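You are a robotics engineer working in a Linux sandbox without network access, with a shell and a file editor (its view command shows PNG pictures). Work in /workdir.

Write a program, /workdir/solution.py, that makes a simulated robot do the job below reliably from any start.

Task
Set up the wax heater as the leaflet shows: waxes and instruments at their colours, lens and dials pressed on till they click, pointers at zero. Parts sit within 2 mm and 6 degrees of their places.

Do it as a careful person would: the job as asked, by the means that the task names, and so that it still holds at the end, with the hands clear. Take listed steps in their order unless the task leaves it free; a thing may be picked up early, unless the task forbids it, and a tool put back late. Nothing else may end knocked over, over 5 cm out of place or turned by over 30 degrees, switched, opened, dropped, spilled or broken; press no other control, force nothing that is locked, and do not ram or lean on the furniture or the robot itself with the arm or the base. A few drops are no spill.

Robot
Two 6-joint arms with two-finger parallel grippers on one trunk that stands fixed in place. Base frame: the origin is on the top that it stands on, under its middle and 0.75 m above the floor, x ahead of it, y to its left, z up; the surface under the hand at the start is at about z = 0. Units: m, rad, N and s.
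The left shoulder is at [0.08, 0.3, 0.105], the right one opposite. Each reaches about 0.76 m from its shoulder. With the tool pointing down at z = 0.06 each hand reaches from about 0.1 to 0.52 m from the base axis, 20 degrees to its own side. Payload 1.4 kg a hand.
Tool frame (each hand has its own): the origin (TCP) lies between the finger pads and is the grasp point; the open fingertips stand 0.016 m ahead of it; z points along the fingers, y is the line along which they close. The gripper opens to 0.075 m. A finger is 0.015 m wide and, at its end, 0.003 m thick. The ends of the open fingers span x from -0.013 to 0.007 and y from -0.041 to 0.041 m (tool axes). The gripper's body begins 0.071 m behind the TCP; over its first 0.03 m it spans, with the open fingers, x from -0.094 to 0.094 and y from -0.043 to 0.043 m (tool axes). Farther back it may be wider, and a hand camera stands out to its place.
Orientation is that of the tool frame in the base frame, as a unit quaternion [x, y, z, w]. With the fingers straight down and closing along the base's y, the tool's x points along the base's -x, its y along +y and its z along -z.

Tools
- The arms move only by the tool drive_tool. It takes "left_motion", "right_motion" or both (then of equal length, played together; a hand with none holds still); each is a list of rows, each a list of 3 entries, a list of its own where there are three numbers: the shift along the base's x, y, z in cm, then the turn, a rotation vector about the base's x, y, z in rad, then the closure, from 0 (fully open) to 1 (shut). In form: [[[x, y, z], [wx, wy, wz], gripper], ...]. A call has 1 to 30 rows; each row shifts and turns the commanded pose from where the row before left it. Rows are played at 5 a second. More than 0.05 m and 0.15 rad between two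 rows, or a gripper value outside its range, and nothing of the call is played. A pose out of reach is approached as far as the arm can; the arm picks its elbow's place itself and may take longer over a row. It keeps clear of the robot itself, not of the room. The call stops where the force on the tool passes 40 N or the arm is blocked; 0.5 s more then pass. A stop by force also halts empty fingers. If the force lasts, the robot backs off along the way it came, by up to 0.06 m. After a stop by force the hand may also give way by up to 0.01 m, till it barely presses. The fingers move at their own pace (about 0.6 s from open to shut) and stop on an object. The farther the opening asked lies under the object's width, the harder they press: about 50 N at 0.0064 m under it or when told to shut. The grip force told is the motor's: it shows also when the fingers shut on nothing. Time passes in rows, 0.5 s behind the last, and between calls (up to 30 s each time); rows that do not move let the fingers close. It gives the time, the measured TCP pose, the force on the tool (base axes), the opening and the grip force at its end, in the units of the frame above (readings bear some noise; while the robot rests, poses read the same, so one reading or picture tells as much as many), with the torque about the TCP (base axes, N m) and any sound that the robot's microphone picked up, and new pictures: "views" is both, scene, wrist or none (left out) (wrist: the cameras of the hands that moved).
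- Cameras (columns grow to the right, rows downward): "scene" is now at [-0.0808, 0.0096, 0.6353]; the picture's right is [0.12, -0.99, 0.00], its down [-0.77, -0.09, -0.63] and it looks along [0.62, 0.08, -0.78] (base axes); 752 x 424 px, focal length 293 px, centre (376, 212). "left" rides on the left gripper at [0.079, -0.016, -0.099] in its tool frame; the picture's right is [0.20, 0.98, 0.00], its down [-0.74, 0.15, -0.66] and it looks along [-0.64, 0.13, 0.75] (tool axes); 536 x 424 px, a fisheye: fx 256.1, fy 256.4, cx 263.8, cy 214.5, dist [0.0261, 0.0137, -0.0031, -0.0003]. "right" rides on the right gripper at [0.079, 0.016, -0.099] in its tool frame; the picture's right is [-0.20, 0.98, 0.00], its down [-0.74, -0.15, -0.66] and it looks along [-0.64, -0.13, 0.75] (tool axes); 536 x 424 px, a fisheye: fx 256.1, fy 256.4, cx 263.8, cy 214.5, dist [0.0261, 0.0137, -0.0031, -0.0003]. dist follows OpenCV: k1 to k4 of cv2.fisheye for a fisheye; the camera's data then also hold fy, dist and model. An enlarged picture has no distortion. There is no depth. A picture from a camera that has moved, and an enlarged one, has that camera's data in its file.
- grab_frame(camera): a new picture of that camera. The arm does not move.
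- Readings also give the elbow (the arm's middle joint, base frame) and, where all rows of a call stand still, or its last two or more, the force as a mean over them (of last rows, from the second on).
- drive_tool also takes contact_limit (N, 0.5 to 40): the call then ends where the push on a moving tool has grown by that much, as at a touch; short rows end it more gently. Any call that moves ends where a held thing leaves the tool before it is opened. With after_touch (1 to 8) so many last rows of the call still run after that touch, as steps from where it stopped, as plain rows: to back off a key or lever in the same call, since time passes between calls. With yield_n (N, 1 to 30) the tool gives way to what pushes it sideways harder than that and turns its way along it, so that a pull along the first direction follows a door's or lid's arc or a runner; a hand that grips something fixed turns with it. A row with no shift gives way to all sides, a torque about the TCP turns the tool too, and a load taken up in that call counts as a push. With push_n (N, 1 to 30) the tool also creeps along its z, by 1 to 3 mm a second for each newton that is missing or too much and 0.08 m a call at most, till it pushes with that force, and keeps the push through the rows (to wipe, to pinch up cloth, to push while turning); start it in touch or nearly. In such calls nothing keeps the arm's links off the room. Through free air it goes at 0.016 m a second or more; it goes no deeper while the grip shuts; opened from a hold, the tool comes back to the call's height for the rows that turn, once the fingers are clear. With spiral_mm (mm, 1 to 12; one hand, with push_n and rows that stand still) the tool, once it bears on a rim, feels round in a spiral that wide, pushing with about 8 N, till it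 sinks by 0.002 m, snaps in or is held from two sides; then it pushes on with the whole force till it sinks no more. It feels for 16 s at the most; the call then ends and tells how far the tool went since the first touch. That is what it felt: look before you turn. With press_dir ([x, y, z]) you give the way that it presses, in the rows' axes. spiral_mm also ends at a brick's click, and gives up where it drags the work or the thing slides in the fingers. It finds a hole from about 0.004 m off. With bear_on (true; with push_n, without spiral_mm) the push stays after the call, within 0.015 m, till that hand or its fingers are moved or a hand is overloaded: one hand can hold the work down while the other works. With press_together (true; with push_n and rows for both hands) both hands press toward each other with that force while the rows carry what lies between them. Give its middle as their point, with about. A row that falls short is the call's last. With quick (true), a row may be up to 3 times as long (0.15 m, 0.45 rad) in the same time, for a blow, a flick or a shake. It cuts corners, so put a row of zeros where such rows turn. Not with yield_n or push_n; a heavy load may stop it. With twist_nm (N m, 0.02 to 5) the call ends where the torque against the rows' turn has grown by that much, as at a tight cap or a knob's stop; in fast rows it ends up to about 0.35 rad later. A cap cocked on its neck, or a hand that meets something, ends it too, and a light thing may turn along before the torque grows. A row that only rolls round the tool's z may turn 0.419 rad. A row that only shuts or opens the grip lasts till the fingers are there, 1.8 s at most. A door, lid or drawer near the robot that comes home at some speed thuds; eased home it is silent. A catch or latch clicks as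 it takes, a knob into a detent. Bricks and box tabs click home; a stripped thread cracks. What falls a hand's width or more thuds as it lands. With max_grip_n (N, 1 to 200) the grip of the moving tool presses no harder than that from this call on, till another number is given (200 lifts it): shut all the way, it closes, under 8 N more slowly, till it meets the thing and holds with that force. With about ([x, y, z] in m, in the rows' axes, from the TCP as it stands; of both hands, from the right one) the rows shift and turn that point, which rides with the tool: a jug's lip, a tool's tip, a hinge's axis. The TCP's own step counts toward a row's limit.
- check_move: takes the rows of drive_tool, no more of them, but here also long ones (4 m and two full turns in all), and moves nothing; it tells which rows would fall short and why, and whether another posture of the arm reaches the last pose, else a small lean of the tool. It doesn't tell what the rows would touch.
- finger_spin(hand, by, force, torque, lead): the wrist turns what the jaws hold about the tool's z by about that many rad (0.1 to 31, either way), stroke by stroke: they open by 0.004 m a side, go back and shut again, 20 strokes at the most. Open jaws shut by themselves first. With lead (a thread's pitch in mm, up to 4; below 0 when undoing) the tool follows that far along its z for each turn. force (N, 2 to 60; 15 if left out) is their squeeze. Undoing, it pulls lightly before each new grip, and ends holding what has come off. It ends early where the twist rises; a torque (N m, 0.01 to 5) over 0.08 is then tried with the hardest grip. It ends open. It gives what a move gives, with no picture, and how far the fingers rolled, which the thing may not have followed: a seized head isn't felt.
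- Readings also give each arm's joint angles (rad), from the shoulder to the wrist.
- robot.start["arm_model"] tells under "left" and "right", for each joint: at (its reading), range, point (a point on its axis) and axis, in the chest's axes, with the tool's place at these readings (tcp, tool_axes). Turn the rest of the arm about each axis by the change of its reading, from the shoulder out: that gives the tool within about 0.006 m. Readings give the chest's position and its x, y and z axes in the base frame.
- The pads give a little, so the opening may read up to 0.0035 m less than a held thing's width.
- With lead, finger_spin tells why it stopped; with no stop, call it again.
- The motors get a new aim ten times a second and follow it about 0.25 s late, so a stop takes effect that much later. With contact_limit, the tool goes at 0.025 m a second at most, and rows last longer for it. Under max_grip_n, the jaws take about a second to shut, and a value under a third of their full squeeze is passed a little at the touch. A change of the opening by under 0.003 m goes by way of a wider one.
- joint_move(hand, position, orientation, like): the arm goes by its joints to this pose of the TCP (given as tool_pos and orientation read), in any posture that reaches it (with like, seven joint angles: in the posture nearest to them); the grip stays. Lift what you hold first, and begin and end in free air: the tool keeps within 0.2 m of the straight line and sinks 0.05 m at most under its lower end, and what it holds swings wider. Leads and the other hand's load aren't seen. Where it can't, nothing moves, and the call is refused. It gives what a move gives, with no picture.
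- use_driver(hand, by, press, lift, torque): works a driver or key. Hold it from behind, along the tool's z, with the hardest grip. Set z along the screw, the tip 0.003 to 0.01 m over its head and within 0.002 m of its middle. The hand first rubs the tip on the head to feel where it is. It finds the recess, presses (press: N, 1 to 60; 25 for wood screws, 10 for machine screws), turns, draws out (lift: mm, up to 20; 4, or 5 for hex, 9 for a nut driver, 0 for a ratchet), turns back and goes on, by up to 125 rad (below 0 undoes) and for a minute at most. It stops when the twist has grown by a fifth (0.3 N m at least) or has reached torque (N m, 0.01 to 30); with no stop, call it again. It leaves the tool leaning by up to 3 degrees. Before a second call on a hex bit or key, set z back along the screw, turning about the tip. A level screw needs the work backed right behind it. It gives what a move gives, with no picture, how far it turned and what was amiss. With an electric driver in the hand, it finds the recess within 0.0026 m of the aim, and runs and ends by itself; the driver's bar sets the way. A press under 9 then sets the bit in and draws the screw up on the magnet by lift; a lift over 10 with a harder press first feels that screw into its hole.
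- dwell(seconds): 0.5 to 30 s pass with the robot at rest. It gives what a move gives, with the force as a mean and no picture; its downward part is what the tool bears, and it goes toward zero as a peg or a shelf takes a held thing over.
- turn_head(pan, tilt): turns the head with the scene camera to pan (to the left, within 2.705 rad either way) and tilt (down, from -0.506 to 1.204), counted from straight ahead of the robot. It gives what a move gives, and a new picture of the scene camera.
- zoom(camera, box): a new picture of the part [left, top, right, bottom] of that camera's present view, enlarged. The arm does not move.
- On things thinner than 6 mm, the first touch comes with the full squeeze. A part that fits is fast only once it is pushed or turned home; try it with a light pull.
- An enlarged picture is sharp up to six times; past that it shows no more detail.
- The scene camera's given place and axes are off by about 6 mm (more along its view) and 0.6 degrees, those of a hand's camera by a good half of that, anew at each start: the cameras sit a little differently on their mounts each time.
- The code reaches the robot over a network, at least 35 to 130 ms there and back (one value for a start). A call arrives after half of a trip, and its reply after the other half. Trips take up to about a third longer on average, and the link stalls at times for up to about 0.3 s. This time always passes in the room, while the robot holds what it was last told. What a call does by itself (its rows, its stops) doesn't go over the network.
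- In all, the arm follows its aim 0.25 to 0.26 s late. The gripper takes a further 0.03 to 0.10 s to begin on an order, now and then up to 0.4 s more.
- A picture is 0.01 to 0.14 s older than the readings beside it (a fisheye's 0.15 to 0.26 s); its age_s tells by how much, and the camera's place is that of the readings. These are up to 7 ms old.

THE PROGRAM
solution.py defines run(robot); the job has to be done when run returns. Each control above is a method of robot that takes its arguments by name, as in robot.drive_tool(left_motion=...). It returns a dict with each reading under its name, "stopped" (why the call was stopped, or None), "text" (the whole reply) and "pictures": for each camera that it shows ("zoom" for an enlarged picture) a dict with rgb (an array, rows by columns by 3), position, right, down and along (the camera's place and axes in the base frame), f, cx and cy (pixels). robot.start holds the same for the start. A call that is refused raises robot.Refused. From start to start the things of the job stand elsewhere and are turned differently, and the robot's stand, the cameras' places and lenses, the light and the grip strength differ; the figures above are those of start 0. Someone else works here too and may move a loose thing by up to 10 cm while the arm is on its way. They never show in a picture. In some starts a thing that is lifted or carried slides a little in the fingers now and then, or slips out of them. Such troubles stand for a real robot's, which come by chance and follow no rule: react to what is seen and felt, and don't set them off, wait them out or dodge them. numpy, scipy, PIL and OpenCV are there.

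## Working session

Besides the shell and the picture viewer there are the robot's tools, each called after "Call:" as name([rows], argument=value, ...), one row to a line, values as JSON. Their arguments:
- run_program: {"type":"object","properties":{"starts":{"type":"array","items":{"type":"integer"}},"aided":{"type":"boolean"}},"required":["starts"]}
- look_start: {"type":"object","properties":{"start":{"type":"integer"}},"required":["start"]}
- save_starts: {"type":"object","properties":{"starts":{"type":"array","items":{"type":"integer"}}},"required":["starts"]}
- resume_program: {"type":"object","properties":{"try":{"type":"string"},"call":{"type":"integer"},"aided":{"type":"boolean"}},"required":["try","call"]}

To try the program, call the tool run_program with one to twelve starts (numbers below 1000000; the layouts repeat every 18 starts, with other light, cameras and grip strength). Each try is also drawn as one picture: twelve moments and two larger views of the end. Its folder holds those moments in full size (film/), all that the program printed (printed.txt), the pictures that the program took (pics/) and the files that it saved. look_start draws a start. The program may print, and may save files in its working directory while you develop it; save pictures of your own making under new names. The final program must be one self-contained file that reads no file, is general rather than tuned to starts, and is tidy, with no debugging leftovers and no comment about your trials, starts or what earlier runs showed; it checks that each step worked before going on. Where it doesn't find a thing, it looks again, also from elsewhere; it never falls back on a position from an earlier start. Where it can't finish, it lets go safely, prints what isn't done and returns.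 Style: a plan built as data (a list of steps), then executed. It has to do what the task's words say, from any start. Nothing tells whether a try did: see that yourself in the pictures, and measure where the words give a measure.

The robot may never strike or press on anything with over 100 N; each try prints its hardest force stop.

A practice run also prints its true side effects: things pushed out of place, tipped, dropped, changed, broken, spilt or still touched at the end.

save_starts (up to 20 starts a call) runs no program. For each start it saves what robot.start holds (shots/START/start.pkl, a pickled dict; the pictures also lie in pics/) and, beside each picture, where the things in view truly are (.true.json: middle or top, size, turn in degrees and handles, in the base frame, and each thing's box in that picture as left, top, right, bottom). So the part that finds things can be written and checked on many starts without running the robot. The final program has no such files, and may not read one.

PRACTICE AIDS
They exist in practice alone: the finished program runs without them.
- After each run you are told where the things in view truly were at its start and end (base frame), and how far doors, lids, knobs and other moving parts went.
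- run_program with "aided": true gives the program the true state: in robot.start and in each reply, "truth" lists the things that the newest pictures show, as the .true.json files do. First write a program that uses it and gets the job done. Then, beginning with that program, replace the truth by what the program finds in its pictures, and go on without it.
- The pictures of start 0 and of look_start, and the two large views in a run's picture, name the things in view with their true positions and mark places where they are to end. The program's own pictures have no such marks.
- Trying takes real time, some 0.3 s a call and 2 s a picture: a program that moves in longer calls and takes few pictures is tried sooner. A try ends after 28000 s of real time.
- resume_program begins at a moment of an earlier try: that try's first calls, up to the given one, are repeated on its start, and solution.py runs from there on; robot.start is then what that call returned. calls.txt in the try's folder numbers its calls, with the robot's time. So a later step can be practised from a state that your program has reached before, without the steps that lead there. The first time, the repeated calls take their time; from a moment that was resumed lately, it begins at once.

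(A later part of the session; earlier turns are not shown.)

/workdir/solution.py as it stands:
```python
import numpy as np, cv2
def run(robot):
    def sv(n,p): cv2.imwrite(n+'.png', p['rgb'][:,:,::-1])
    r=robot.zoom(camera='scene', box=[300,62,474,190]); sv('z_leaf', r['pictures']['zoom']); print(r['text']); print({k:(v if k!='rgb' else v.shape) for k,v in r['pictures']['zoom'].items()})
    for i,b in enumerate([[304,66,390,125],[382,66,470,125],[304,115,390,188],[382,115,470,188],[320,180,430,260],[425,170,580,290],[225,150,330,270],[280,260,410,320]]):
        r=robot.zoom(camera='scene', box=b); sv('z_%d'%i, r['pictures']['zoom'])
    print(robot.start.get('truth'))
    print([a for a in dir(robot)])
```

```bash
mkdir -p /workdir/src; cd /workdir; cat > src/kin.py <<'EOF'
import numpy as np
import cv2
from scipy.spatial.transform import Rotation

# ---------------------------------------------------------------- geometry
X, Y, Z = np.eye(3)
DOWN = np.diag([-1.0, 1.0, -1.0])
SIDE = {'left': 1.0, 'right': -1.0}
LOW = np.array([-2.583, -1.536, 0.035, -1.536, 0.035, -2.059])
HIGH = np.array([3.019, 2.059, 3.054, 1.536, 3.107, 2.059])
SHOULDER_R, SHOULDER_Z, UPPER, FORE, WRIST = 0.02, 0.105, 0.264, (0.245, 0.06), 0.074
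TOOL = np.array([0.044, 0.0, 0.1663])


def rot(v):
    return cv2.Rodrigues(np.asarray(v, float))[0]


def rotvec(R):
    return Rotation.from_matrix(R).as_rotvec()


def unit(v):
    return np.asarray(v, float) / np.linalg.norm(v)


def wrap(a):
    return (a + np.pi) % (2 * np.pi) - np.pi


def foot(hand):
    return np.array([0.06, 0.3 * SIDE[hand], 0.0])


def tool_axes(yaw, tilt):
    """Fingers down, leaning by tilt toward the heading yaw; they close level, across that heading."""
    return rot(Z * yaw) @ rot(-Y * tilt) @ DOWN


def chain(hand, q):
    """Shoulder, elbow, wrist, wrist centre, TCP and tool axes for six joint angles."""
    s = SIDE[hand]
    R = rot(-s * Z * q[0])
    shoulder = foot(hand) + R @ [SHOULDER_R, 0, SHOULDER_Z]
    R = R @ rot(Y * q[1])
    elbow = shoulder + R[:, 2] * UPPER
    R = R @ rot(Y * (q[2] - np.pi / 2))
    wrist = elbow + R @ [FORE[0], 0, FORE[1]]
    R = R @ rot(Y * (q[3] - np.pi / 2))
    centre = wrist - R[:, 2] * WRIST
    R = R @ rot(s * X * (q[4] - np.pi / 2)) @ rot(s * Z * q[5]) @ DOWN
    return shoulder, elbow, wrist, centre, centre + R @ TOOL, R


def fk(hand, q):
    return chain(hand, q)[4:]


def ik(hand, p, R):
    """Joint angles of the elbow-up posture, or None out of reach."""
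    s = SIDE[hand]
    w = p - R @ TOOL - foot(hand)
    az = np.arctan2(w[1], w[0])
    L = rot(-Z * az) @ R @ DOWN
    pitch = np.arctan2(L[0, 2], L[2, 2])
    L = rot(-Y * pitch) @ L
    roll = np.arctan2(-L[1, 2], L[2, 2])
    spin = np.arctan2(-L[0, 1], L[0, 0])
    r = np.hypot(w[0], w[1]) - SHOULDER_R + WRIST * np.sin(pitch)
    h = w[2] - SHOULDER_Z + WRIST * np.cos(pitch)
    fore = np.hypot(*FORE)
    c = (r * r + h * h - UPPER ** 2 - fore ** 2) / (2 * UPPER * fore)
    if abs(c) > 1:
        return None
    bend = np.arccos(c)
    q1 = np.arctan2(r, h) - np.arctan2(fore * np.sin(bend), UPPER + fore * c)
    q2 = bend + np.arctan2(FORE[1], FORE[0])
    return np.array([-s * az, q1, q2, pitch + np.pi - q1 - q2, s * roll + np.pi / 2, s * spin])


def joint_margin(q):
    return -1.0 if q is None else float(min((q - LOW).min(), (HIGH - q).min()))
EOF
python3 - <<'EOF'
import sys; sys.path.insert(0,'src')
from kin import *
import pickle
np.set_printoptions(precision=4,suppress=True,linewidth=150)
for s in (0,7,17,4):
  d=pickle.load(open(f'shots/{s}/start.pkl','rb'))
  for h in SIDE:
    q=np.delete(d[h+'_joint angles'],2); p,R=fk(h,q); Rt=Rotation.from_quat(d[h+'_orientation']).as_matrix()
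    print(p-d[h+'_tool_pos'],rotvec(R@Rt.T),ik(h,p,R)-q)
q=np.array([.3,.5,1.2,1.0,1.2,.7])
for h in SIDE: print(ik(h,*fk(h,q)))
print('max r for tilt, z (yaw radial)')
for tilt in (0,10,15,20,25,30,35,45):
    o=[]
    for z in (0.012,0.03,0.06,0.08,0.10,0.12,0.15,0.18,0.22):
        rs=[r for r in np.arange(0.05,0.8,0.005) if joint_margin(ik('left',foot('left')+[r,0,z],tool_axes(0,np.radians(tilt))))>0.03]
        o.append('%.2f-%.3f'%(min(rs),max(rs)) if rs else '    -     ')
    print(tilt,o)
print('yaw 90 / 110')
for yaw in (45,90,110):
  for tilt in (0,15,30):
    o=[]
    for z in (0.012,0.03,0.06,0.08,0.10,0.12,0.15,0.18,0.22):
        rs=[r for r in np.arange(0.05,0.8,0.005) if joint_margin(ik('left',foot('left')+[r,0,z],tool_axes(np.radians(yaw),np.radians(tilt))))>0.03]
        o.append('%.2f-%.3f'%(min(rs),max(rs)) if rs else '    -     ')
    print(yaw,tilt,o)
EOF
```

```text
[ 0.0001 -0.0002  0.0001] [ 0.0013 -0.0006  0.    ] [ 0.  0.  0. -0.  0.  0.]
[0.0002 0.0003 0.0001] [-0.0004 -0.0006 -0.    ] [-0.  0. -0. -0.  0. -0.]
[ 0.0001 -0.0005  0.0001] [-0.0007 -0.0006 -0.0019] [ 0. -0.  0. -0.  0.  0.]
[0.0001 0.0002 0.0001] [ 0.0003 -0.0007  0.002 ] [-0.  0.  0. -0.  0. -0.]
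[ 0.0005  0.0001 -0.0001] [ 0.0001 -0.002  -0.002 ] [-0.  0. -0.  0.  0. -0.]
[0.0001 0.0001 0.0003] [-0.0014 -0.0016 -0.    ] [-0. -0.  0.  0.  0. -0.]
[ 0.0002  0.     -0.0001] [ 0.0003 -0.0006  0.    ] [-0.  0.  0.  0.  0. -0.]
[ 0.0003  0.0002 -0.0004] [-0.0007 -0.0003 -0.    ] [-0. -0.  0. -0.  0. -0.]
[0.3 0.5 1.2 1.  1.2 0.7]
[0.3 0.5 1.2 1.  1.2 0.7]
max r for tilt, z (yaw radial)
0 ['0.05-0.465', '0.05-0.455', '0.05-0.440', '0.05-0.425', '0.05-0.405', '0.07-0.380', '0.12-0.330', '    -     ', '    -     ']
10 ['0.05-0.510', '0.05-0.505', '0.05-0.490', '0.05-0.480', '0.05-0.470', '0.06-0.450', '0.09-0.420', '0.13-0.375', '    -     ']
15 ['0.05-0.530', '0.05-0.525', '0.05-0.515', '0.05-0.505', '0.05-0.495', '0.06-0.480', '0.08-0.455', '0.11-0.425', '0.19-0.345']
20 ['0.05-0.555', '0.05-0.545', '0.05-0.535', '0.05-0.525', '0.05-0.520', '0.05-0.505', '0.07-0.485', '0.10-0.460', '0.15-0.405']
25 ['0.05-0.575', '0.05-0.570', '0.05-0.560', '0.05-0.550', '0.05-0.540', '0.05-0.530', '0.07-0.510', '0.08-0.490', '0.12-0.450']
30 ['0.07-0.595', '0.05-0.590', '0.05-0.580', '0.05-0.575', '0.05-0.565', '0.05-0.555', '0.06-0.535', '0.07-0.515', '0.10-0.485']
35 ['0.08-0.620', '0.07-0.615', '0.06-0.605', '0.06-0.595', '0.06-0.590', '0.06-0.580', '0.06-0.560', '0.07-0.540', '0.09-0.510']
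45 ['0.13-0.660', '0.12-0.655', '0.11-0.650', '0.09-0.640', '0.09-0.635', '0.09-0.625', '0.09-0.610', '0.09-0.595', '0.09-0.565']
yaw 90 / 110
45 0 ['0.05-0.475', '0.05-0.470', '0.05-0.450', '0.05-0.435', '0.05-0.415', '0.07-0.390', '0.13-0.340', '    -     ', '    -     ']
45 15 ['0.05-0.525', '0.05-0.520', '0.05-0.505', '0.05-0.495', '0.06-0.485', '0.07-0.470', '0.10-0.440', '0.14-0.395', '    -     ']
45 30 ['0.06-0.570', '0.06-0.565', '0.07-0.555', '0.07-0.545', '0.08-0.535', '0.09-0.525', '0.11-0.510', '0.13-0.485', '0.18-0.435']
90 0 ['0.05-0.505', '0.05-0.500', '0.05-0.480', '0.06-0.465', '0.07-0.445', '0.10-0.420', '0.16-0.370', '    -     ', '    -     ']
90 15 ['0.05-0.505', '0.05-0.495', '0.06-0.480', '0.07-0.460', '0.09-0.440', '0.12-0.415', '0.18-0.360', '    -     ', '    -     ']
90 30 ['0.11-0.500', '0.11-0.490', '0.11-0.470', '0.11-0.450', '0.13-0.425', '0.16-0.395', '    -     ', '    -     ', '    -     ']
110 0 ['0.05-0.520', '0.05-0.515', '0.05-0.495', '0.07-0.480', '0.09-0.460', '0.12-0.435', '0.17-0.385', '    -     ', '    -     ']
110 15 ['0.05-0.490', '0.05-0.480', '0.07-0.455', '0.09-0.435', '0.12-0.410', '0.15-0.375', '    -     ', '    -     ', '    -     ']
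110 30 ['    -     ', '    -     ', '    -     ', '    -     ', '    -     ', '    -     ', '    -     ', '    -     ', '    -     ']
```

```bash
cd /workdir; df -h . | tail -1; cat > src/dev.py <<'EOF'

# ---- development logging (not part of the final program)
import pickle, time as _time
class Logged:
    def __init__(s, robot):
        s._r = robot; s.start = robot.start; s.Refused = robot.Refused; s.log = [('start', {}, s._strip(robot.start))]; s.n = 0
    def _strip(s, r):
        o = {k: v for k, v in r.items() if k != 'pictures'}
        o['pictures'] = {c: {k: v for k, v in p.items() if k != 'rgb'} for c, p in (r.get('pictures') or {}).items()}
        return o
    def __getattr__(s, name):
        def call(**kw):
            s.n += 1
            try:
                r = getattr(s._r, name)(**kw)
            except s.Refused as e:
                s.log.append((name, kw, {'refused': str(e), 'pictures': {}})); raise
            s.log.append((name, kw, s._strip(r)))
            return r
        return call
    def dump(s):
        pickle.dump(s.log, open('log.pkl', 'wb'))
EOF
cat > src/e1.py <<'EOF'
np.set_printoptions(precision=4,suppress=True,linewidth=150)
def pose(r,h): return np.array(r[h+'_tool_pos']), Rotation.from_quat(r[h+'_orientation']).as_matrix()
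def rows(dp,dw,g,n): return [[list(map(float,np.asarray(dp)*100/n)),list(map(float,np.asarray(dw)/n)),g]]*n
def run(robot):
    robot=Logged(robot)
    try: go(robot)
    finally: robot.dump()
def go(robot):
    r=robot.start; h='left'
    p0,R0=pose(r,h)
    def show(tag,r,pc=None,Rc=None):
        p,R=pose(r,h)
        print(robot.n,tag,'t',r['clock'],p,'err',None if pc is None else (p-pc)*1000,None if Rc is None else np.degrees(rotvec(R@Rc.T)),r[h+'_wrist_force'],r['stopped'])
    for i in range(3):
        r=robot.drive_tool(left_motion=rows([0,0,0],[0,0,0],0,2)); show('still',r,p0,R0)
    print(r['text'])
    p=np.array([0.34,0.14,0.15]);R=tool_axes(-0.5,np.radians(25))
    r=robot.joint_move(hand=h,position=list(p),orientation=list(Rotation.from_matrix(R).as_quat())); show('jm',r,p,R); print(r['text'])
    for i in range(2):
        r=robot.drive_tool(left_motion=rows([0,0,0],[0,0,0],0,2)); show('still',r,p,R)
    r=robot.grab_frame(camera='left'); print(r['text'])
    for ax in range(3):
        for st in [1,1,1,1,1,1,-1,-1,-1,-1,-1,-1,-1,-1,1,1]:
            d=np.eye(3)[ax]*st*0.002; p=p+d
            r=robot.drive_tool(left_motion=rows(d,[0,0,0],0,1)); show('step%d %d'%(ax,st),r,p,R)
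    r=robot.check_move(left_motion=[[[40,0,0],[0,0,0],0]]); print(r)
    r=robot.check_move(left_motion=[[[4,0,0],[0,0,0],0]]); print(r)
    r=robot.zoom(camera='left',box=[168,20,368,180]); print(r['text'],{k:v for k,v in r['pictures']['zoom'].items() if k!='rgb'})
    r=robot.zoom(camera='left',box=[0,0,536,424]); print(r['text'],{k:v for k,v in r['pictures']['zoom'].items() if k!='rgb'})
    r=robot.zoom(camera='left',box=[0,0,150,120]); print(r['text'],{k:v for k,v in r['pictures']['zoom'].items() if k!='rgb'})
    r=robot.turn_head(pan=0.2,tilt=0.9); print(r['text'])
EOF
cat src/kin.py src/dev.py src/e1.py > solution.py
```

```text
/dev/vda        252G  1.4G   80G   2% /
```

Call:
run_program(starts=[0])

```text
start 0: the program ran to its end; ended at 47 s after 61 calls; force stops 0; side effects: none; picture: runs/003_start0/film.png
truly, at the start (base frame, m): wax heater middle [0.368, 0.068, 0.028], turned -92.0 degrees; steel wax pot middle [0.55, 0.464, 0.019], turned -121.0 degrees; red wax plug middle [0.139, 0.2, 0.013], turned -113.0 degrees; clear pot lid middle [0.538, 0.358, 0.012], turned 107.0 degrees; steel wax pot middle [0.291, 0.277, 0.027], turned -174.0 degrees; pink wax plug middle [0.45, 0.45, 0.021], turned -88.0 degrees; clear pot lid middle [0.352, 0.512, 0.012], turned 170.0 degrees; steel wax pot middle [0.452, 0.278, 0.027], turned 165.0 degrees; blue wax plug middle [0.284, 0.482, 0.017], turned 132.0 degrees; clear pot lid middle [0.157, 0.117, 0.012], turned 74.0 degrees; steel wax pot middle [0.205, 0.01, 0.019], turned 44.0 degrees; green wax plug middle [0.078, 0.464, 0.013], turned 28.0 degrees; clear pot lid middle [0.34, 0.365, 0.02], turned -93.0 degrees; instrument stand middle [0.495, -0.398, 0.015], turned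 -129.0 degrees; orange waxing instrument middle [0.455, -0.21, 0.062], turned -90.0 degrees; purple waxing instrument middle [0.455, -0.28, 0.062], turned -90.0 degrees
truly, at the end (base frame, m): wax heater middle [0.368, 0.068, 0.028], turned -92.0 degrees; steel wax pot middle [0.55, 0.464, 0.019], turned -121.0 degrees; red wax plug middle [0.139, 0.2, 0.013], turned -113.0 degrees; clear pot lid middle [0.538, 0.358, 0.012], turned 107.0 degrees; steel wax pot middle [0.291, 0.277, 0.027], turned -174.0 degrees; pink wax plug middle [0.45, 0.45, 0.021], turned -88.0 degrees; clear pot lid middle [0.352, 0.512, 0.012], turned 170.0 degrees; steel wax pot middle [0.452, 0.278, 0.027], turned 165.0 degrees; blue wax plug middle [0.284, 0.482, 0.017], turned 132.0 degrees; clear pot lid middle [0.157, 0.117, 0.012], turned 74.0 degrees; steel wax pot middle [0.205, 0.01, 0.019], turned 44.0 degrees; green wax plug middle [0.078, 0.464, 0.013], turned 28.0 degrees; clear pot lid middle [0.34, 0.365, 0.02], turned -93.0 degrees; instrument stand middle [0.495, -0.398, 0.015], turned -129.0 degrees; orange waxing instrument middle [0.455, -0.21, 0.062], turned -90.0 degrees; purple waxing instrument middle [0.455, -0.28, 0.062], turned -90.0 degrees
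  0.147 ] err [-1.1  0.  -1. ] [ 0.1796  0.4095 -0.0303] [0.6, -1.2, 0.7] None
53 step2 -1 t 43.7 [0.3397 0.14   0.1458] err [-0.3  0.  -0.2] [ 0.1459  0.2773 -0.0519] [-0.7, 0.3, -0.8] None
54 step2 1 t 44.5 [0.3393 0.1393 0.1459] err [-0.7 -0.7 -2.1] [ 0.2506  0.135  -0.1301] [0.1, -0.2, -0.4] None
55 step2 1 t 45.4 [0.3397 0.1396 0.147 ] err [-0.3 -0.4 -3. ] [ 0.1182  0.1688 -0.0457] [0.7, -0.5, -0.2] None
{'stopped': None, 'text': "left hand would fall short: row 1 (row 1: the arm can't take that pose from this posture; short by 0.192 m and 0.0 rad; no clear posture reaches the last pose from here)", 'left hand would fall short': "row 1 (row 1: the arm can't take that pose from this posture; short by 0.192 m and 0.0 rad; no clear posture reaches the last pose from here)", 'pictures': {}}
{'stopped': None, 'text': 'every row is in reach', 'every row is in reach': '', 'pictures': {}}
2.08 times; it has an f, cx and cy of its own {'position': array([0.2326, 0.1802, 0.2035]), 'right': array([ 0.3086,  0.9474, -0.0846]), 'down': array([ 0.4196, -0.0558,  0.906 ]), 'along': array([ 0.8536, -0.3152, -0.4147]), 'f': 531.6, 'cx': 255.3, 'cy': 565.5, 'age_s': 0.171}
0.49 times; it has an f, cx and cy of its own {'position': array([0.2326, 0.1802, 0.2035]), 'right': array([ 0.3086,  0.9474, -0.0846]), 'down': array([ 0.4196, -0.0558,  0.906 ]), 'along': array([ 0.8536, -0.3152, -0.4147]), 'f': 125.0, 'cx': 267.8, 'cy': 267.8, 'age_s': 0.192}
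1.21 times; it has an f, cx and cy of its own {'position': array([0.2326, 0.1802, 0.2035]), 'right': array([ 0.3086,  0.9474, -0.0846]), 'down': array([ 0.4196, -0.0558,  0.906 ]), 'along': array([ 0.8536, -0.3152, -0.4147]), 'f': 309.2, 'cx': 662.9, 'cy': 662.9, 'age_s': 0.189}
clock: 47.1
left_tool_pos: [0.3399, 0.1396, 0.1471]
left_orientation: [0.242, 0.946, -0.053, 0.208]
left_wrist_force: [-0.1, 0.0, -0.6]
left_torque: [-0.01, -0.03, -0.01]
left_grip_width: 0.0749
left_grip_force: 0.0
left_joint angles: [0.524, -0.038, 0.0, 1.789, 0.958, 1.581, 0.019]
left_elbow: [0.0691, 0.2951, 0.369]
right_tool_pos: [0.3976, -0.2969, 0.1221]
right_orientation: [0.0, 1.0, 0.002, -0.011]
right_wrist_force: [-0.3, 0.7, -0.6]
right_torque: [0.0, -0.05, 0.02]
right_grip_width: 0.0749
right_grip_force: 0.0
right_joint angles: [0.007, 0.452, 0.0, 1.283, 1.428, 1.567, 0.007]
right_elbow: [0.195, -0.299, 0.342]
chest position: [0.0, 0.0001, 0.1051]
chest axes: [[1.0, 0.0, 0.0], [0.0, 1.0, 0.0], [0.0, 0.0, 1.0]]
head pan, tilt: [0.201, 0.901]
```

```bash
cd /workdir; d=$(ls -d runs/* | tail -1); cat $d/printed.txt; ls $d/pics; head -8 $d/calls.txt
```

```text
1 still t 1.1 [0.3965 0.2965 0.1173] err [ 0.  -0.2  0. ] [ 0.1137 -0.0003 -0.1155] [0.2, 0.0, 0.4] None
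2 still t 2.1 [0.3965 0.2965 0.1173] err [ 0.  -0.2  0. ] [ 0.1137 -0.0003 -0.1155] [-0.8, -0.5, 0.6] None
3 still t 3.1 [0.3965 0.2965 0.1173] err [ 0.  -0.2  0. ] [ 0.1137 -0.0003 -0.1155] [0.3, 0.4, 0.1] None
clock: 3.1
left_tool_pos: [0.3965, 0.2965, 0.1173]
left_orientation: [0.001, 1.0, -0.002, -0.008]
left_wrist_force: [0.3, 0.4, 0.1]
left_mean force: [-0.16, -0.09, -0.16]
left_torque: [0.02, -0.02, 0.01]
left_grip_width: 0.0749
left_grip_force: 0.1
left_joint angles: [0.007, 0.44, 0.0, 1.319, 1.398, 1.566, 0.007]
left_elbow: [0.1921, 0.2991, 0.344]
right_tool_pos: [0.3976, -0.2969, 0.1221]
right_orientation: [0.0, 1.0, 0.002, -0.011]
right_wrist_force: [0.9, -0.5, 0.8]
right_mean force: [-0.06, -0.22, -0.07]
right_torque: [0.01, -0.04, -0.01]
right_grip_width: 0.0749
right_grip_force: 0.0
right_joint angles: [0.007, 0.452, 0.0, 1.283, 1.428, 1.567, 0.007]
right_elbow: [0.195, -0.299, 0.3421]
left joints allow a turn about the tool's z of: [2.094, -2.094]
chest position: [0.0, 0.0001, 0.1051]
chest axes: [[1.0, 0.0, 0.0], [0.0, 1.0, 0.0], [0.0, 0.0, 1.0]]
head pan, tilt: [0.12, 0.89]
4 jm t 4.3 [0.343  0.1396 0.1515] err [ 3.  -0.4  1.5] [-0.2056 -0.0949  0.033 ] [0.5, 0.0, 0.8] None
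clock: 4.3
left_tool_pos: [0.343, 0.1396, 0.1515]
left_orientation: [0.241, 0.946, -0.055, 0.211]
left_wrist_force: [0.5, 0.0, 0.8]
left_torque: [0.05, 0.02, 0.0]
left_grip_width: 0.0749
left_grip_force: 0.2
left_joint angles: [0.515, -0.031, 0.0, 1.768, 0.967, 1.574, 0.016]
left_elbow: [0.0701, 0.294, 0.369]
right_tool_pos: [0.3976, -0.2968, 0.1222]
right_orientation: [0.0, 1.0, 0.002, -0.011]
right_wrist_force: [-1.0, 0.4, 0.5]
right_torque: [0.0, -0.01, 0.0]
right_grip_width: 0.0749
right_grip_force: 0.0
right_joint angles: [0.007, 0.452, 0.0, 1.283, 1.428, 1.567, 0.007]
right_elbow: [0.195, -0.2989, 0.3429]
chest position: [0.0, 0.0001, 0.1051]
chest axes: [[1.0, 0.0, 0.0], [0.0, 1.0, 0.0], [0.0, 0.0, 1.0]]
head pan, tilt: [0.12, 0.89]
5 still t 5.3 [0.341  0.1391 0.1496] err [ 1.  -0.9 -0.4] [-0.1553  0.3541 -0.2324] [1.3, -0.9, 0.0] None
6 still t 6.3 [0.341  0.1391 0.1496] err [ 1.  -0.9 -0.4] [-0.1553  0.3541 -0.2324] [0.1, -0.3, 0.2] None
taken
8 step0 1 t 7.2 [0.3415 0.1396 0.1496] err [-0.5 -0.4 -0.4] [-0.1553  0.3541 -0.2324] [-1.1, 1.4, -0.9] None
9 step0 1 t 8.0 [0.3429 0.1391 0.1503] err [-1.1 -0.9  0.3] [-0.207   0.2518 -0.1178] [-0.6, -0.3, -0.3] None
10 step0 1 t 8.8 [0.3454 0.1384 0.1508] err [-0.6 -1.6  0.8] [-0.1263  0.1157 -0.0877] [-0.4, 0.4, -0.2] None
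11 step0 1 t 9.7 [0.3475 0.139  0.1509] err [-0.5 -1.   0.9] [-0.1263  0.1157 -0.0877] [-1.2, 0.3, -1.0] None
12 step0 1 t 10.4 [0.348  0.1398 0.1499] err [-2.  -0.2 -0.1] [-0.0143  0.2027  0.0386] [-0.4, -0.3, 0.3] None
13 step0 1 t 11.2 [0.351  0.1393 0.1502] err [-1.  -0.7  0.2] [ 0.1182  0.1688 -0.0457] [-1.3, 1.6, -0.7] None
14 step0 -1 t 12.1 [0.3509 0.1394 0.1502] err [ 0.9 -0.6  0.2] [ 0.0905  0.0604 -0.0396] [0.1, -0.9, -0.5] None
15 step0 -1 t 12.9 [0.3488 0.1399 0.1495] err [ 0.8 -0.1 -0.5] [ 0.1699  0.2711 -0.1603] [1.0, 0.1, 0.5] None
16 step0 -1 t 13.7 [0.3465 0.1406 0.1487] err [ 0.5  0.6 -1.3] [ 0.1699  0.2711 -0.1603] [1.3, -0.6, 0.7] None
17 step0 -1 t 14.5 [0.3448 0.1402 0.1491] err [ 0.8  0.2 -0.9] [ 0.0338  0.1903 -0.1781] [0.8, -0.9, 1.1] None
18 step0 -1 t 15.3 [0.3431 0.1403 0.1499] err [ 1.1  0.3 -0.1] [ 0.0061  0.0819 -0.172 ] [1.0, -0.6, 1.8] None
19 step0 -1 t 16.1 [0.3413 0.1406 0.1496] err [ 1.3  0.6 -0.4] [ 0.0061  0.0819 -0.172 ] [0.7, 0.5, -0.1] None
20 step0 -1 t 16.9 [0.3392 0.1402 0.1507] err [1.2 0.2 0.7] [-0.1361 -0.0228 -0.2177] [2.3, 0.2, 1.5] None
21 step0 -1 t 17.7 [0.337  0.1398 0.1508] err [ 1.  -0.2  0.8] [-0.1361 -0.0228 -0.2177] [1.4, 1.3, 1.0] None
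22 step0 1 t 18.6 [0.3374 0.1401 0.1508] err [-0.6  0.1  0.8] [-0.1539  0.0074 -0.0815] [-0.7, 0.0, -0.2] None
23 step0 1 t 19.4 [0.3384 0.1402 0.1503] err [-1.6  0.2  0.3] [-0.0696 -0.0142  0.0509] [-1.0, 0.9, -0.6] None
24 step1 1 t 20.2 [0.3392 0.1413 0.1507] err [-0.8 -0.7  0.7] [-0.0456 -0.0203 -0.0575] [0.5, -0.6, -0.4] None
25 step1 1 t 21.0 [0.3399 0.1425 0.1505] err [-0.1 -1.5  0.5] [ 0.0388 -0.0419  0.0749] [-1.0, 0.8, 0.3] None
26 step1 1 t 21.8 [0.3407 0.1443 0.1502] err [ 0.7 -1.7  0.2] [ 0.1472 -0.0696  0.099 ] [0.4, -1.2, 0.5] None
27 step1 1 t 22.6 [0.3406 0.1468 0.1502] err [ 0.6 -1.2  0.2] [ 0.1712 -0.0757 -0.0094] [1.6, -1.9, 1.5] None
28 step1 1 t 23.4 [0.341  0.1494 0.1497] err [ 1.  -0.6 -0.3] [ 0.2556 -0.0972  0.123 ] [1.2, -0.1, 0.3] None
29 step1 1 t 24.2 [0.3413 0.1509 0.1507] err [ 1.3 -1.1  0.7] [ 0.1195 -0.1779  0.1051] [0.7, -1.0, -0.4] None
30 step1 -1 t 25.1 [0.3411 0.1504 0.1506] err [1.1 0.4 0.6] [ 0.1435 -0.184  -0.0033] [1.1, -0.2, -0.6] None
31 step1 -1 t 25.9 [0.3407 0.15   0.1506] err [0.7 2.  0.6] [ 0.029  -0.1805 -0.055 ] [-0.6, -0.2, 0.5] None
32 step1 -1 t 26.7 [0.34   0.1481 0.1506] err [0.  2.1 0.6] [ 0.053  -0.1866 -0.1634] [0.2, 0.1, -0.5] None
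33 step1 -1 t 27.5 [0.339  0.1465 0.1496] err [-1.   2.5 -0.4] [ 0.0338  0.1903 -0.1781] [1.1, -0.5, 0.8] None
34 step1 -1 t 28.3 [0.3376 0.144  0.1492] err [-2.4  2.  -0.8] [ 0.0338  0.1903 -0.1781] [-1.0, -0.3, 1.0] None
35 step1 -1 t 29.1 [0.3381 0.1421 0.1483] err [-1.9  2.1 -1.7] [ 0.0892  0.4073 -0.1905] [-1.0, 0.3, -0.2] None
36 step1 -1 t 29.9 [0.3375 0.1398 0.1487] err [-2.5  1.8 -1.3] [ 0.0615  0.2988 -0.1843] [-1.2, 0.7, 0.2] None
37 step1 -1 t 30.7 [0.3386 0.1372 0.1493] err [-1.4  1.2 -0.7] [ 0.0338  0.1903 -0.1781] [-0.1, 0.9, -0.3] None
38 step1 1 t 31.5 [0.339  0.1382 0.1491] err [-1.   0.2 -0.9] [ 0.0098  0.1965 -0.0698] [-0.3, 0.2, 0.8] None
39 step1 1 t 32.3 [0.3395 0.1389 0.1493] err [-0.5 -1.1 -0.7] [ 0.0098  0.1965 -0.0698] [1.2, 0.2, 0.9] None
40 step2 1 t 33.1 [0.3386 0.1381 0.1494] err [-1.4 -1.9 -2.6] [ 0.1699  0.2711 -0.1603] [-1.4, 1.7, -2.4] None
41 step2 1 t 33.9 [0.34   0.1393 0.1523] err [ 0.  -0.7 -1.7] [ 0.0905  0.0604 -0.0396] [-0.3, 0.3, 0.1] None
42 step2 1 t 34.7 [0.3395 0.1396 0.1534] err [-0.5 -0.4 -2.6] [ 0.1182  0.1688 -0.0457] [-0.6, 0.5, -0.8] None
43 step2 1 t 35.6 [0.3392 0.1396 0.1549] err [-0.8 -0.4 -3.1] [ 0.1459  0.2773 -0.0519] [-1.2, -0.1, -0.5] None
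44 step2 1 t 36.4 [0.3399 0.1395 0.1577] err [-0.1 -0.5 -2.3] [-0.0456 -0.0203 -0.0575] [-0.5, -0.1, -0.6] None
45 step2 1 t 37.2 [0.3394 0.1397 0.1594] err [-0.6 -0.3 -2.6] [ 0.0905  0.0604 -0.0396] [-1.1, 0.3, -0.9] None
46 step2 -1 t 38.1 [0.3395 0.1398 0.1594] err [-0.5 -0.2 -0.6] [ 0.0905  0.0604 -0.0396] [0.7, -0.3, 0.6] None
47 step2 -1 t 38.9 [0.3392 0.14   0.1579] err [-0.8  0.  -0.1] [ 0.1182  0.1688 -0.0457] [1.7, -1.1, 1.4] None
48 step2 -1 t 39.7 [0.3396 0.1399 0.1563] err [-0.4 -0.1  0.3] [ 0.1182  0.1688 -0.0457] [0.2, -0.1, 0.9] None
49 step2 -1 t 40.5 [0.3388 0.1398 0.1533] err [-1.2 -0.2 -0.7] [ 0.1796  0.4095 -0.0303] [-1.2, 1.0, -0.9] None
50 step2 -1 t 41.3 [0.3394 0.1397 0.1517] err [-0.6 -0.3 -0.3] [ 0.1459  0.2773 -0.0519] [-0.8, -0.7, 0.2] None
51 step2 -1 t 42.1 [0.3395 0.1398 0.1497] err [-0.5 -0.2 -0.3] [0.1279 0.3073 0.0842] [0.6, 0.2, 0.5] None
52 step2 -1 t 42.9 [0.3389 0.14   0.147 ] err [-1.1  0.  -1. ] [ 0.1796  0.4095 -0.0303] [0.6, -1.2, 0.7] None
53 step2 -1 t 43.7 [0.3397 0.14   0.1458] err [-0.3  0.  -0.2] [ 0.1459  0.2773 -0.0519] [-0.7, 0.3, -0.8] None
54 step2 1 t 44.5 [0.3393 0.1393 0.1459] err [-0.7 -0.7 -2.1] [ 0.2506  0.135  -0.1301] [0.1, -0.2, -0.4] None
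55 step2 1 t 45.4 [0.3397 0.1396 0.147 ] err [-0.3 -0.4 -3. ] [ 0.1182  0.1688 -0.0457] [0.7, -0.5, -0.2] None
{'stopped': None, 'text': "left hand would fall short: row 1 (row 1: the arm can't take that pose from this posture; short by 0.192 m and 0.0 rad; no clear posture reaches the last pose from here)", 'left hand would fall short': "row 1 (row 1: the arm can't take that pose from this posture; short by 0.192 m and 0.0 rad; no clear posture reaches the last pose from here)", 'pictures': {}}
{'stopped': None, 'text': 'every row is in reach', 'every row is in reach': '', 'pictures': {}}
2.08 times; it has an f, cx and cy of its own {'position': array([0.2326, 0.1802, 0.2035]), 'right': array([ 0.3086,  0.9474, -0.0846]), 'down': array([ 0.4196, -0.0558,  0.906 ]), 'along': array([ 0.8536, -0.3152, -0.4147]), 'f': 531.6, 'cx': 255.3, 'cy': 565.5, 'age_s': 0.171}
0.49 times; it has an f, cx and cy of its own {'position': array([0.2326, 0.1802, 0.2035]), 'right': array([ 0.3086,  0.9474, -0.0846]), 'down': array([ 0.4196, -0.0558,  0.906 ]), 'along': array([ 0.8536, -0.3152, -0.4147]), 'f': 125.0, 'cx': 267.8, 'cy': 267.8, 'age_s': 0.192}
1.21 times; it has an f, cx and cy of its own {'position': array([0.2326, 0.1802, 0.2035]), 'right': array([ 0.3086,  0.9474, -0.0846]), 'down': array([ 0.4196, -0.0558,  0.906 ]), 'along': array([ 0.8536, -0.3152, -0.4147]), 'f': 309.2, 'cx': 662.9, 'cy': 662.9, 'age_s': 0.189}
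clock: 47.1
left_tool_pos: [0.3399, 0.1396, 0.1471]
left_orientation: [0.242, 0.946, -0.053, 0.208]
left_wrist_force: [-0.1, 0.0, -0.6]
left_torque: [-0.01, -0.03, -0.01]
left_grip_width: 0.0749
left_grip_force: 0.0
left_joint angles: [0.524, -0.038, 0.0, 1.789, 0.958, 1.581, 0.019]
left_elbow: [0.0691, 0.2951, 0.369]
right_tool_pos: [0.3976, -0.2969, 0.1221]
right_orientation: [0.0, 1.0, 0.002, -0.011]
right_wrist_force: [-0.3, 0.7, -0.6]
right_torque: [0.0, -0.05, 0.02]
right_grip_width: 0.0749
right_grip_force: 0.0
right_joint angles: [0.007, 0.452, 0.0, 1.283, 1.428, 1.567, 0.007]
right_elbow: [0.195, -0.299, 0.342]
chest position: [0.0, 0.0001, 0.1051]
chest axes: [[1.0, 0.0, 0.0], [0.0, 1.0, 0.0], [0.0, 0.0, 1.0]]
head pan, tilt: [0.201, 0.901]
000_left.json
000_left.png
000_right.json
000_right.png
000_scene.json
000_scene.png
008_left.json
008_left.png
066_zoom.json
066_zoom.png
067_zoom.json
067_zoom.png
068_zoom.json
068_zoom.png
069_scene.json
069_scene.png
1 1.1 s drive_tool
2 2.1 s drive_tool
3 3.1 s drive_tool
4 4.3 s joint_move
5 5.3 s drive_tool
6 6.3 s drive_tool
7 6.4 s grab_frame
8 7.2 s drive_tool
```

```bash
cd /workdir; cat > tile.py <<'EOF'
import sys,cv2,numpy as np
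def tile(ims,cols,out,scale=1.0):
    ims=[cv2.imread(i) if isinstance(i,str) else i for i in ims]
    h=max(i.shape[0] for i in ims);w=max(i.shape[1] for i in ims)
    ims=[cv2.copyMakeBorder(i,0,h-i.shape[0],0,w-i.shape[1],cv2.BORDER_CONSTANT) for i in ims]
    while len(ims)%cols: ims.append(np.zeros_like(ims[0]))
    t=np.vstack([np.hstack(ims[i:i+cols]) for i in range(0,len(ims),cols)])
    if scale!=1: t=cv2.resize(t,None,fx=scale,fy=scale,interpolation=cv2.INTER_AREA)
    cv2.imwrite(out,t)
if __name__=='__main__':
    tile(sys.argv[3:],int(sys.argv[1]),'/tmp/t.png',float(sys.argv[2]))
EOF
d=runs/003_start0/pics; python3 tile.py 2 1 $d/008_left.png $d/066_zoom.png $d/067_zoom.png $d/068_zoom.png; file $d/*.png | cut -c1-90; ls -l --time-style=full-iso runs/003_start0 runs/003_start0/pics | cut -c30-
```

```text
242 1970-01-01 00:00:00.000000000 +0000 calls.txt
096 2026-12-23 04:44:24.884169633 +0000 film
376 1970-01-01 00:00:00.000000000 +0000 film.png
257 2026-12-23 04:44:17.270013309 +0000 log.pkl
096 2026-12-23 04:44:17.248607720 +0000 pics
677 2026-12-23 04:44:17.264169633 +0000 printed.txt
424 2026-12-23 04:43:25.000042353 +0000 solution.py



76 1970-01-01 00:00:00.000000000 +0000 000_left.json
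86 1970-01-01 00:00:00.000000000 +0000 000_left.png
76 1970-01-01 00:00:00.000000000 +0000 000_right.json
20 1970-01-01 00:00:00.000000000 +0000 000_right.png
99 1970-01-01 00:00:00.000000000 +0000 000_scene.json
77 1970-01-01 00:00:00.000000000 +0000 000_scene.png
74 1970-01-01 00:00:00.000000000 +0000 008_left.json
47 1970-01-01 00:00:00.000000000 +0000 008_left.png
99 1970-01-01 00:00:00.000000000 +0000 066_zoom.json
68 1970-01-01 00:00:00.000000000 +0000 066_zoom.png
99 1970-01-01 00:00:00.000000000 +0000 067_zoom.json
85 1970-01-01 00:00:00.000000000 +0000 067_zoom.png
99 1970-01-01 00:00:00.000000000 +0000 068_zoom.json
37 1970-01-01 00:00:00.000000000 +0000 068_zoom.png
96 1970-01-01 00:00:00.000000000 +0000 069_scene.json
46 1970-01-01 00:00:00.000000000 +0000 069_scene.pngbash: file: command not found
```

View /tmp/t.png

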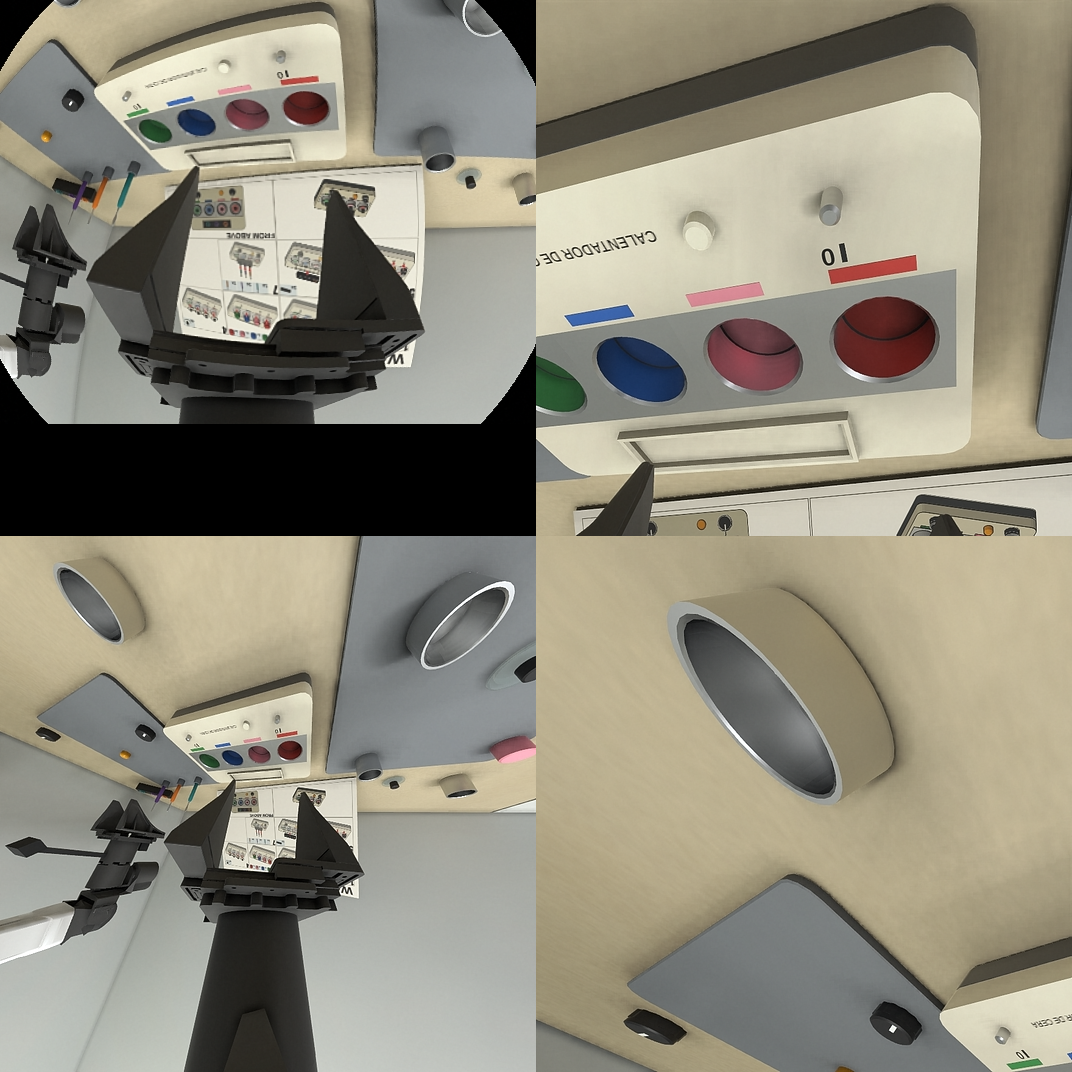

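```bash
cd /workdir
cat > src/e2.py <<'EOF'
np.set_printoptions(precision=4,suppress=True,linewidth=150)
def pose(r,h): return np.array(r[h+'_tool_pos']), Rotation.from_quat(r[h+'_orientation']).as_matrix()
def run(robot):
    robot=Logged(robot)
    try: go(robot)
    finally: robot.dump()
def jrows(h,qs,g,n=None):
    out=[]
    for a,b in zip(qs[:-1],qs[1:]):
        k=2
        while True:
            P=[fk(h,a+(b-a)*t) for t in np.linspace(0,1,k+1)]
            st=[(q[0]-p[0],rotvec(q[1]@p[1].T)) for p,q in zip(P[:-1],P[1:])]
            if max(np.linalg.norm(s[0]) for s in st)<0.045 and max(np.linalg.norm(s[1]) for s in st)<0.14: break
            k+=1
        out+=[[list(map(float,s[0]*100)),list(map(float,s[1])),g] for s in st]
    return out
def go(robot):
    st={'r':robot.start}
    Q={h:ik(h,*pose(robot.start,h)) for h in SIDE}
    def move(g=0,**tg):
        m={h:jrows(h,[Q[h]]+v,g) for h,v in tg.items()}
        n=max(len(v) for v in m.values())+1
        for h in m: m[h]+=[[[0,0,0],[0,0,0],g]]*(n-len(m[h])); Q[h]=tg[h][-1]
        for i in range(0,n,30):
            st['r']=r=robot.drive_tool(**{h+'_motion':v[i:i+30] for h,v in m.items()})
        for h in m:
            p,R=pose(r,h);pc,Rc=fk(h,Q[h]); print(robot.n,h,r['clock'],p,(p-pc)*1000,np.degrees(rotvec(R@Rc.T)),r['stopped'],r[h+'_wrist_force'])
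    def P(h,r,az,z,tilt,yaw=0): 
        q=ik(h,foot(h)+[r*np.cos(az),r*np.sin(az),z],tool_axes(az+yaw,np.radians(tilt)))
        return q if joint_margin(q)>0.02 else None
    H=[t for t in robot.start['truth'] if t['name']=='wax heater'][0]; hc=np.array(H['centre'])
    az={h:-SIDE[h]*Q[h][0] for h in SIDE}
    move(**{h:[P(h,0.28,az[h],0.2,25),P(h,0.22,0,0.3,45),P(h,0.12,0,0.52,90)] for h in SIDE})
    r=robot.turn_head(pan=0.0,tilt=1.02); c=r['pictures']['scene']
    print(_time.time(),_time.perf_counter())
    f=900
    for v in (-0.27,0.15):
        for u in (-0.75,0,0.75):
            b=[c['cx']+c['f']*(u-376/f),c['cy']+c['f']*(v-212/f),c['cx']+c['f']*(u+376/f),c['cy']+c['f']*(v+212/f)]
            try:
                z=robot.zoom(camera='scene',box=[float(x) for x in b]); p=z['pictures']['zoom']; print(np.round(b),p['f'],p['cx'],p['cy'])
            except robot.Refused as e: print('refused',e)
    print(_time.time(),_time.perf_counter())
    d=hc+[0,0,0.027]-c['position']; u=d@c['right']/(d@c['along']); v=d@c['down']/(d@c['along']); f=1700
    robot.zoom(camera='scene',box=[float(x) for x in [c['cx']+c['f']*(u-376/f),c['cy']+c['f']*(v-212/f),c['cx']+c['f']*(u+376/f),c['cy']+c['f']*(v+212/f)]])
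    for h in SIDE:
        d=hc-foot(h); a=np.arctan2(d[1],d[0]); rr=np.hypot(d[0],d[1])
        move(**{h:[P(h,0.22,0,0.3,45),P(h,0.25,a,0.22,25)]})
        for (r_,da,z,tilt,yaw) in [(0.25,0,0.2,20,0),(0.32,0,0.16,10,0),(0.32,0.3,0.16,10,-0.6),(0.32,0,0.16,10,0),(0.32,-0.3,0.16,10,0.6),(0.32,0,0.16,10,0),(min(rr,0.47),0,0.15,25,0),(min(rr,0.47),0,0.11,25,0),(min(rr,0.47),0,0.15,25,0),(min(rr-.03,0.45),0,0.15,25,0.5),(min(rr-.03,0.45),0,0.15,25,-0.5),(0.2,0,0.3,45,0)]:
            q=P(h,r_,a+da,z,tilt,yaw)
            if q is None: continue
            move(**{h:[q]}); robot.grab_frame(camera=h)
            if z==0.11:
                robot.zoom(camera=h,box=[168,20,368,180])
        move(**{h:[P(h,0.22,0,0.3,45),P(h,0.12,0,0.52,90)]})
    print(_time.time(),_time.perf_counter())
EOF
cat src/kin.py src/dev.py src/e2.py > solution.py
```

```text
(no output)
```

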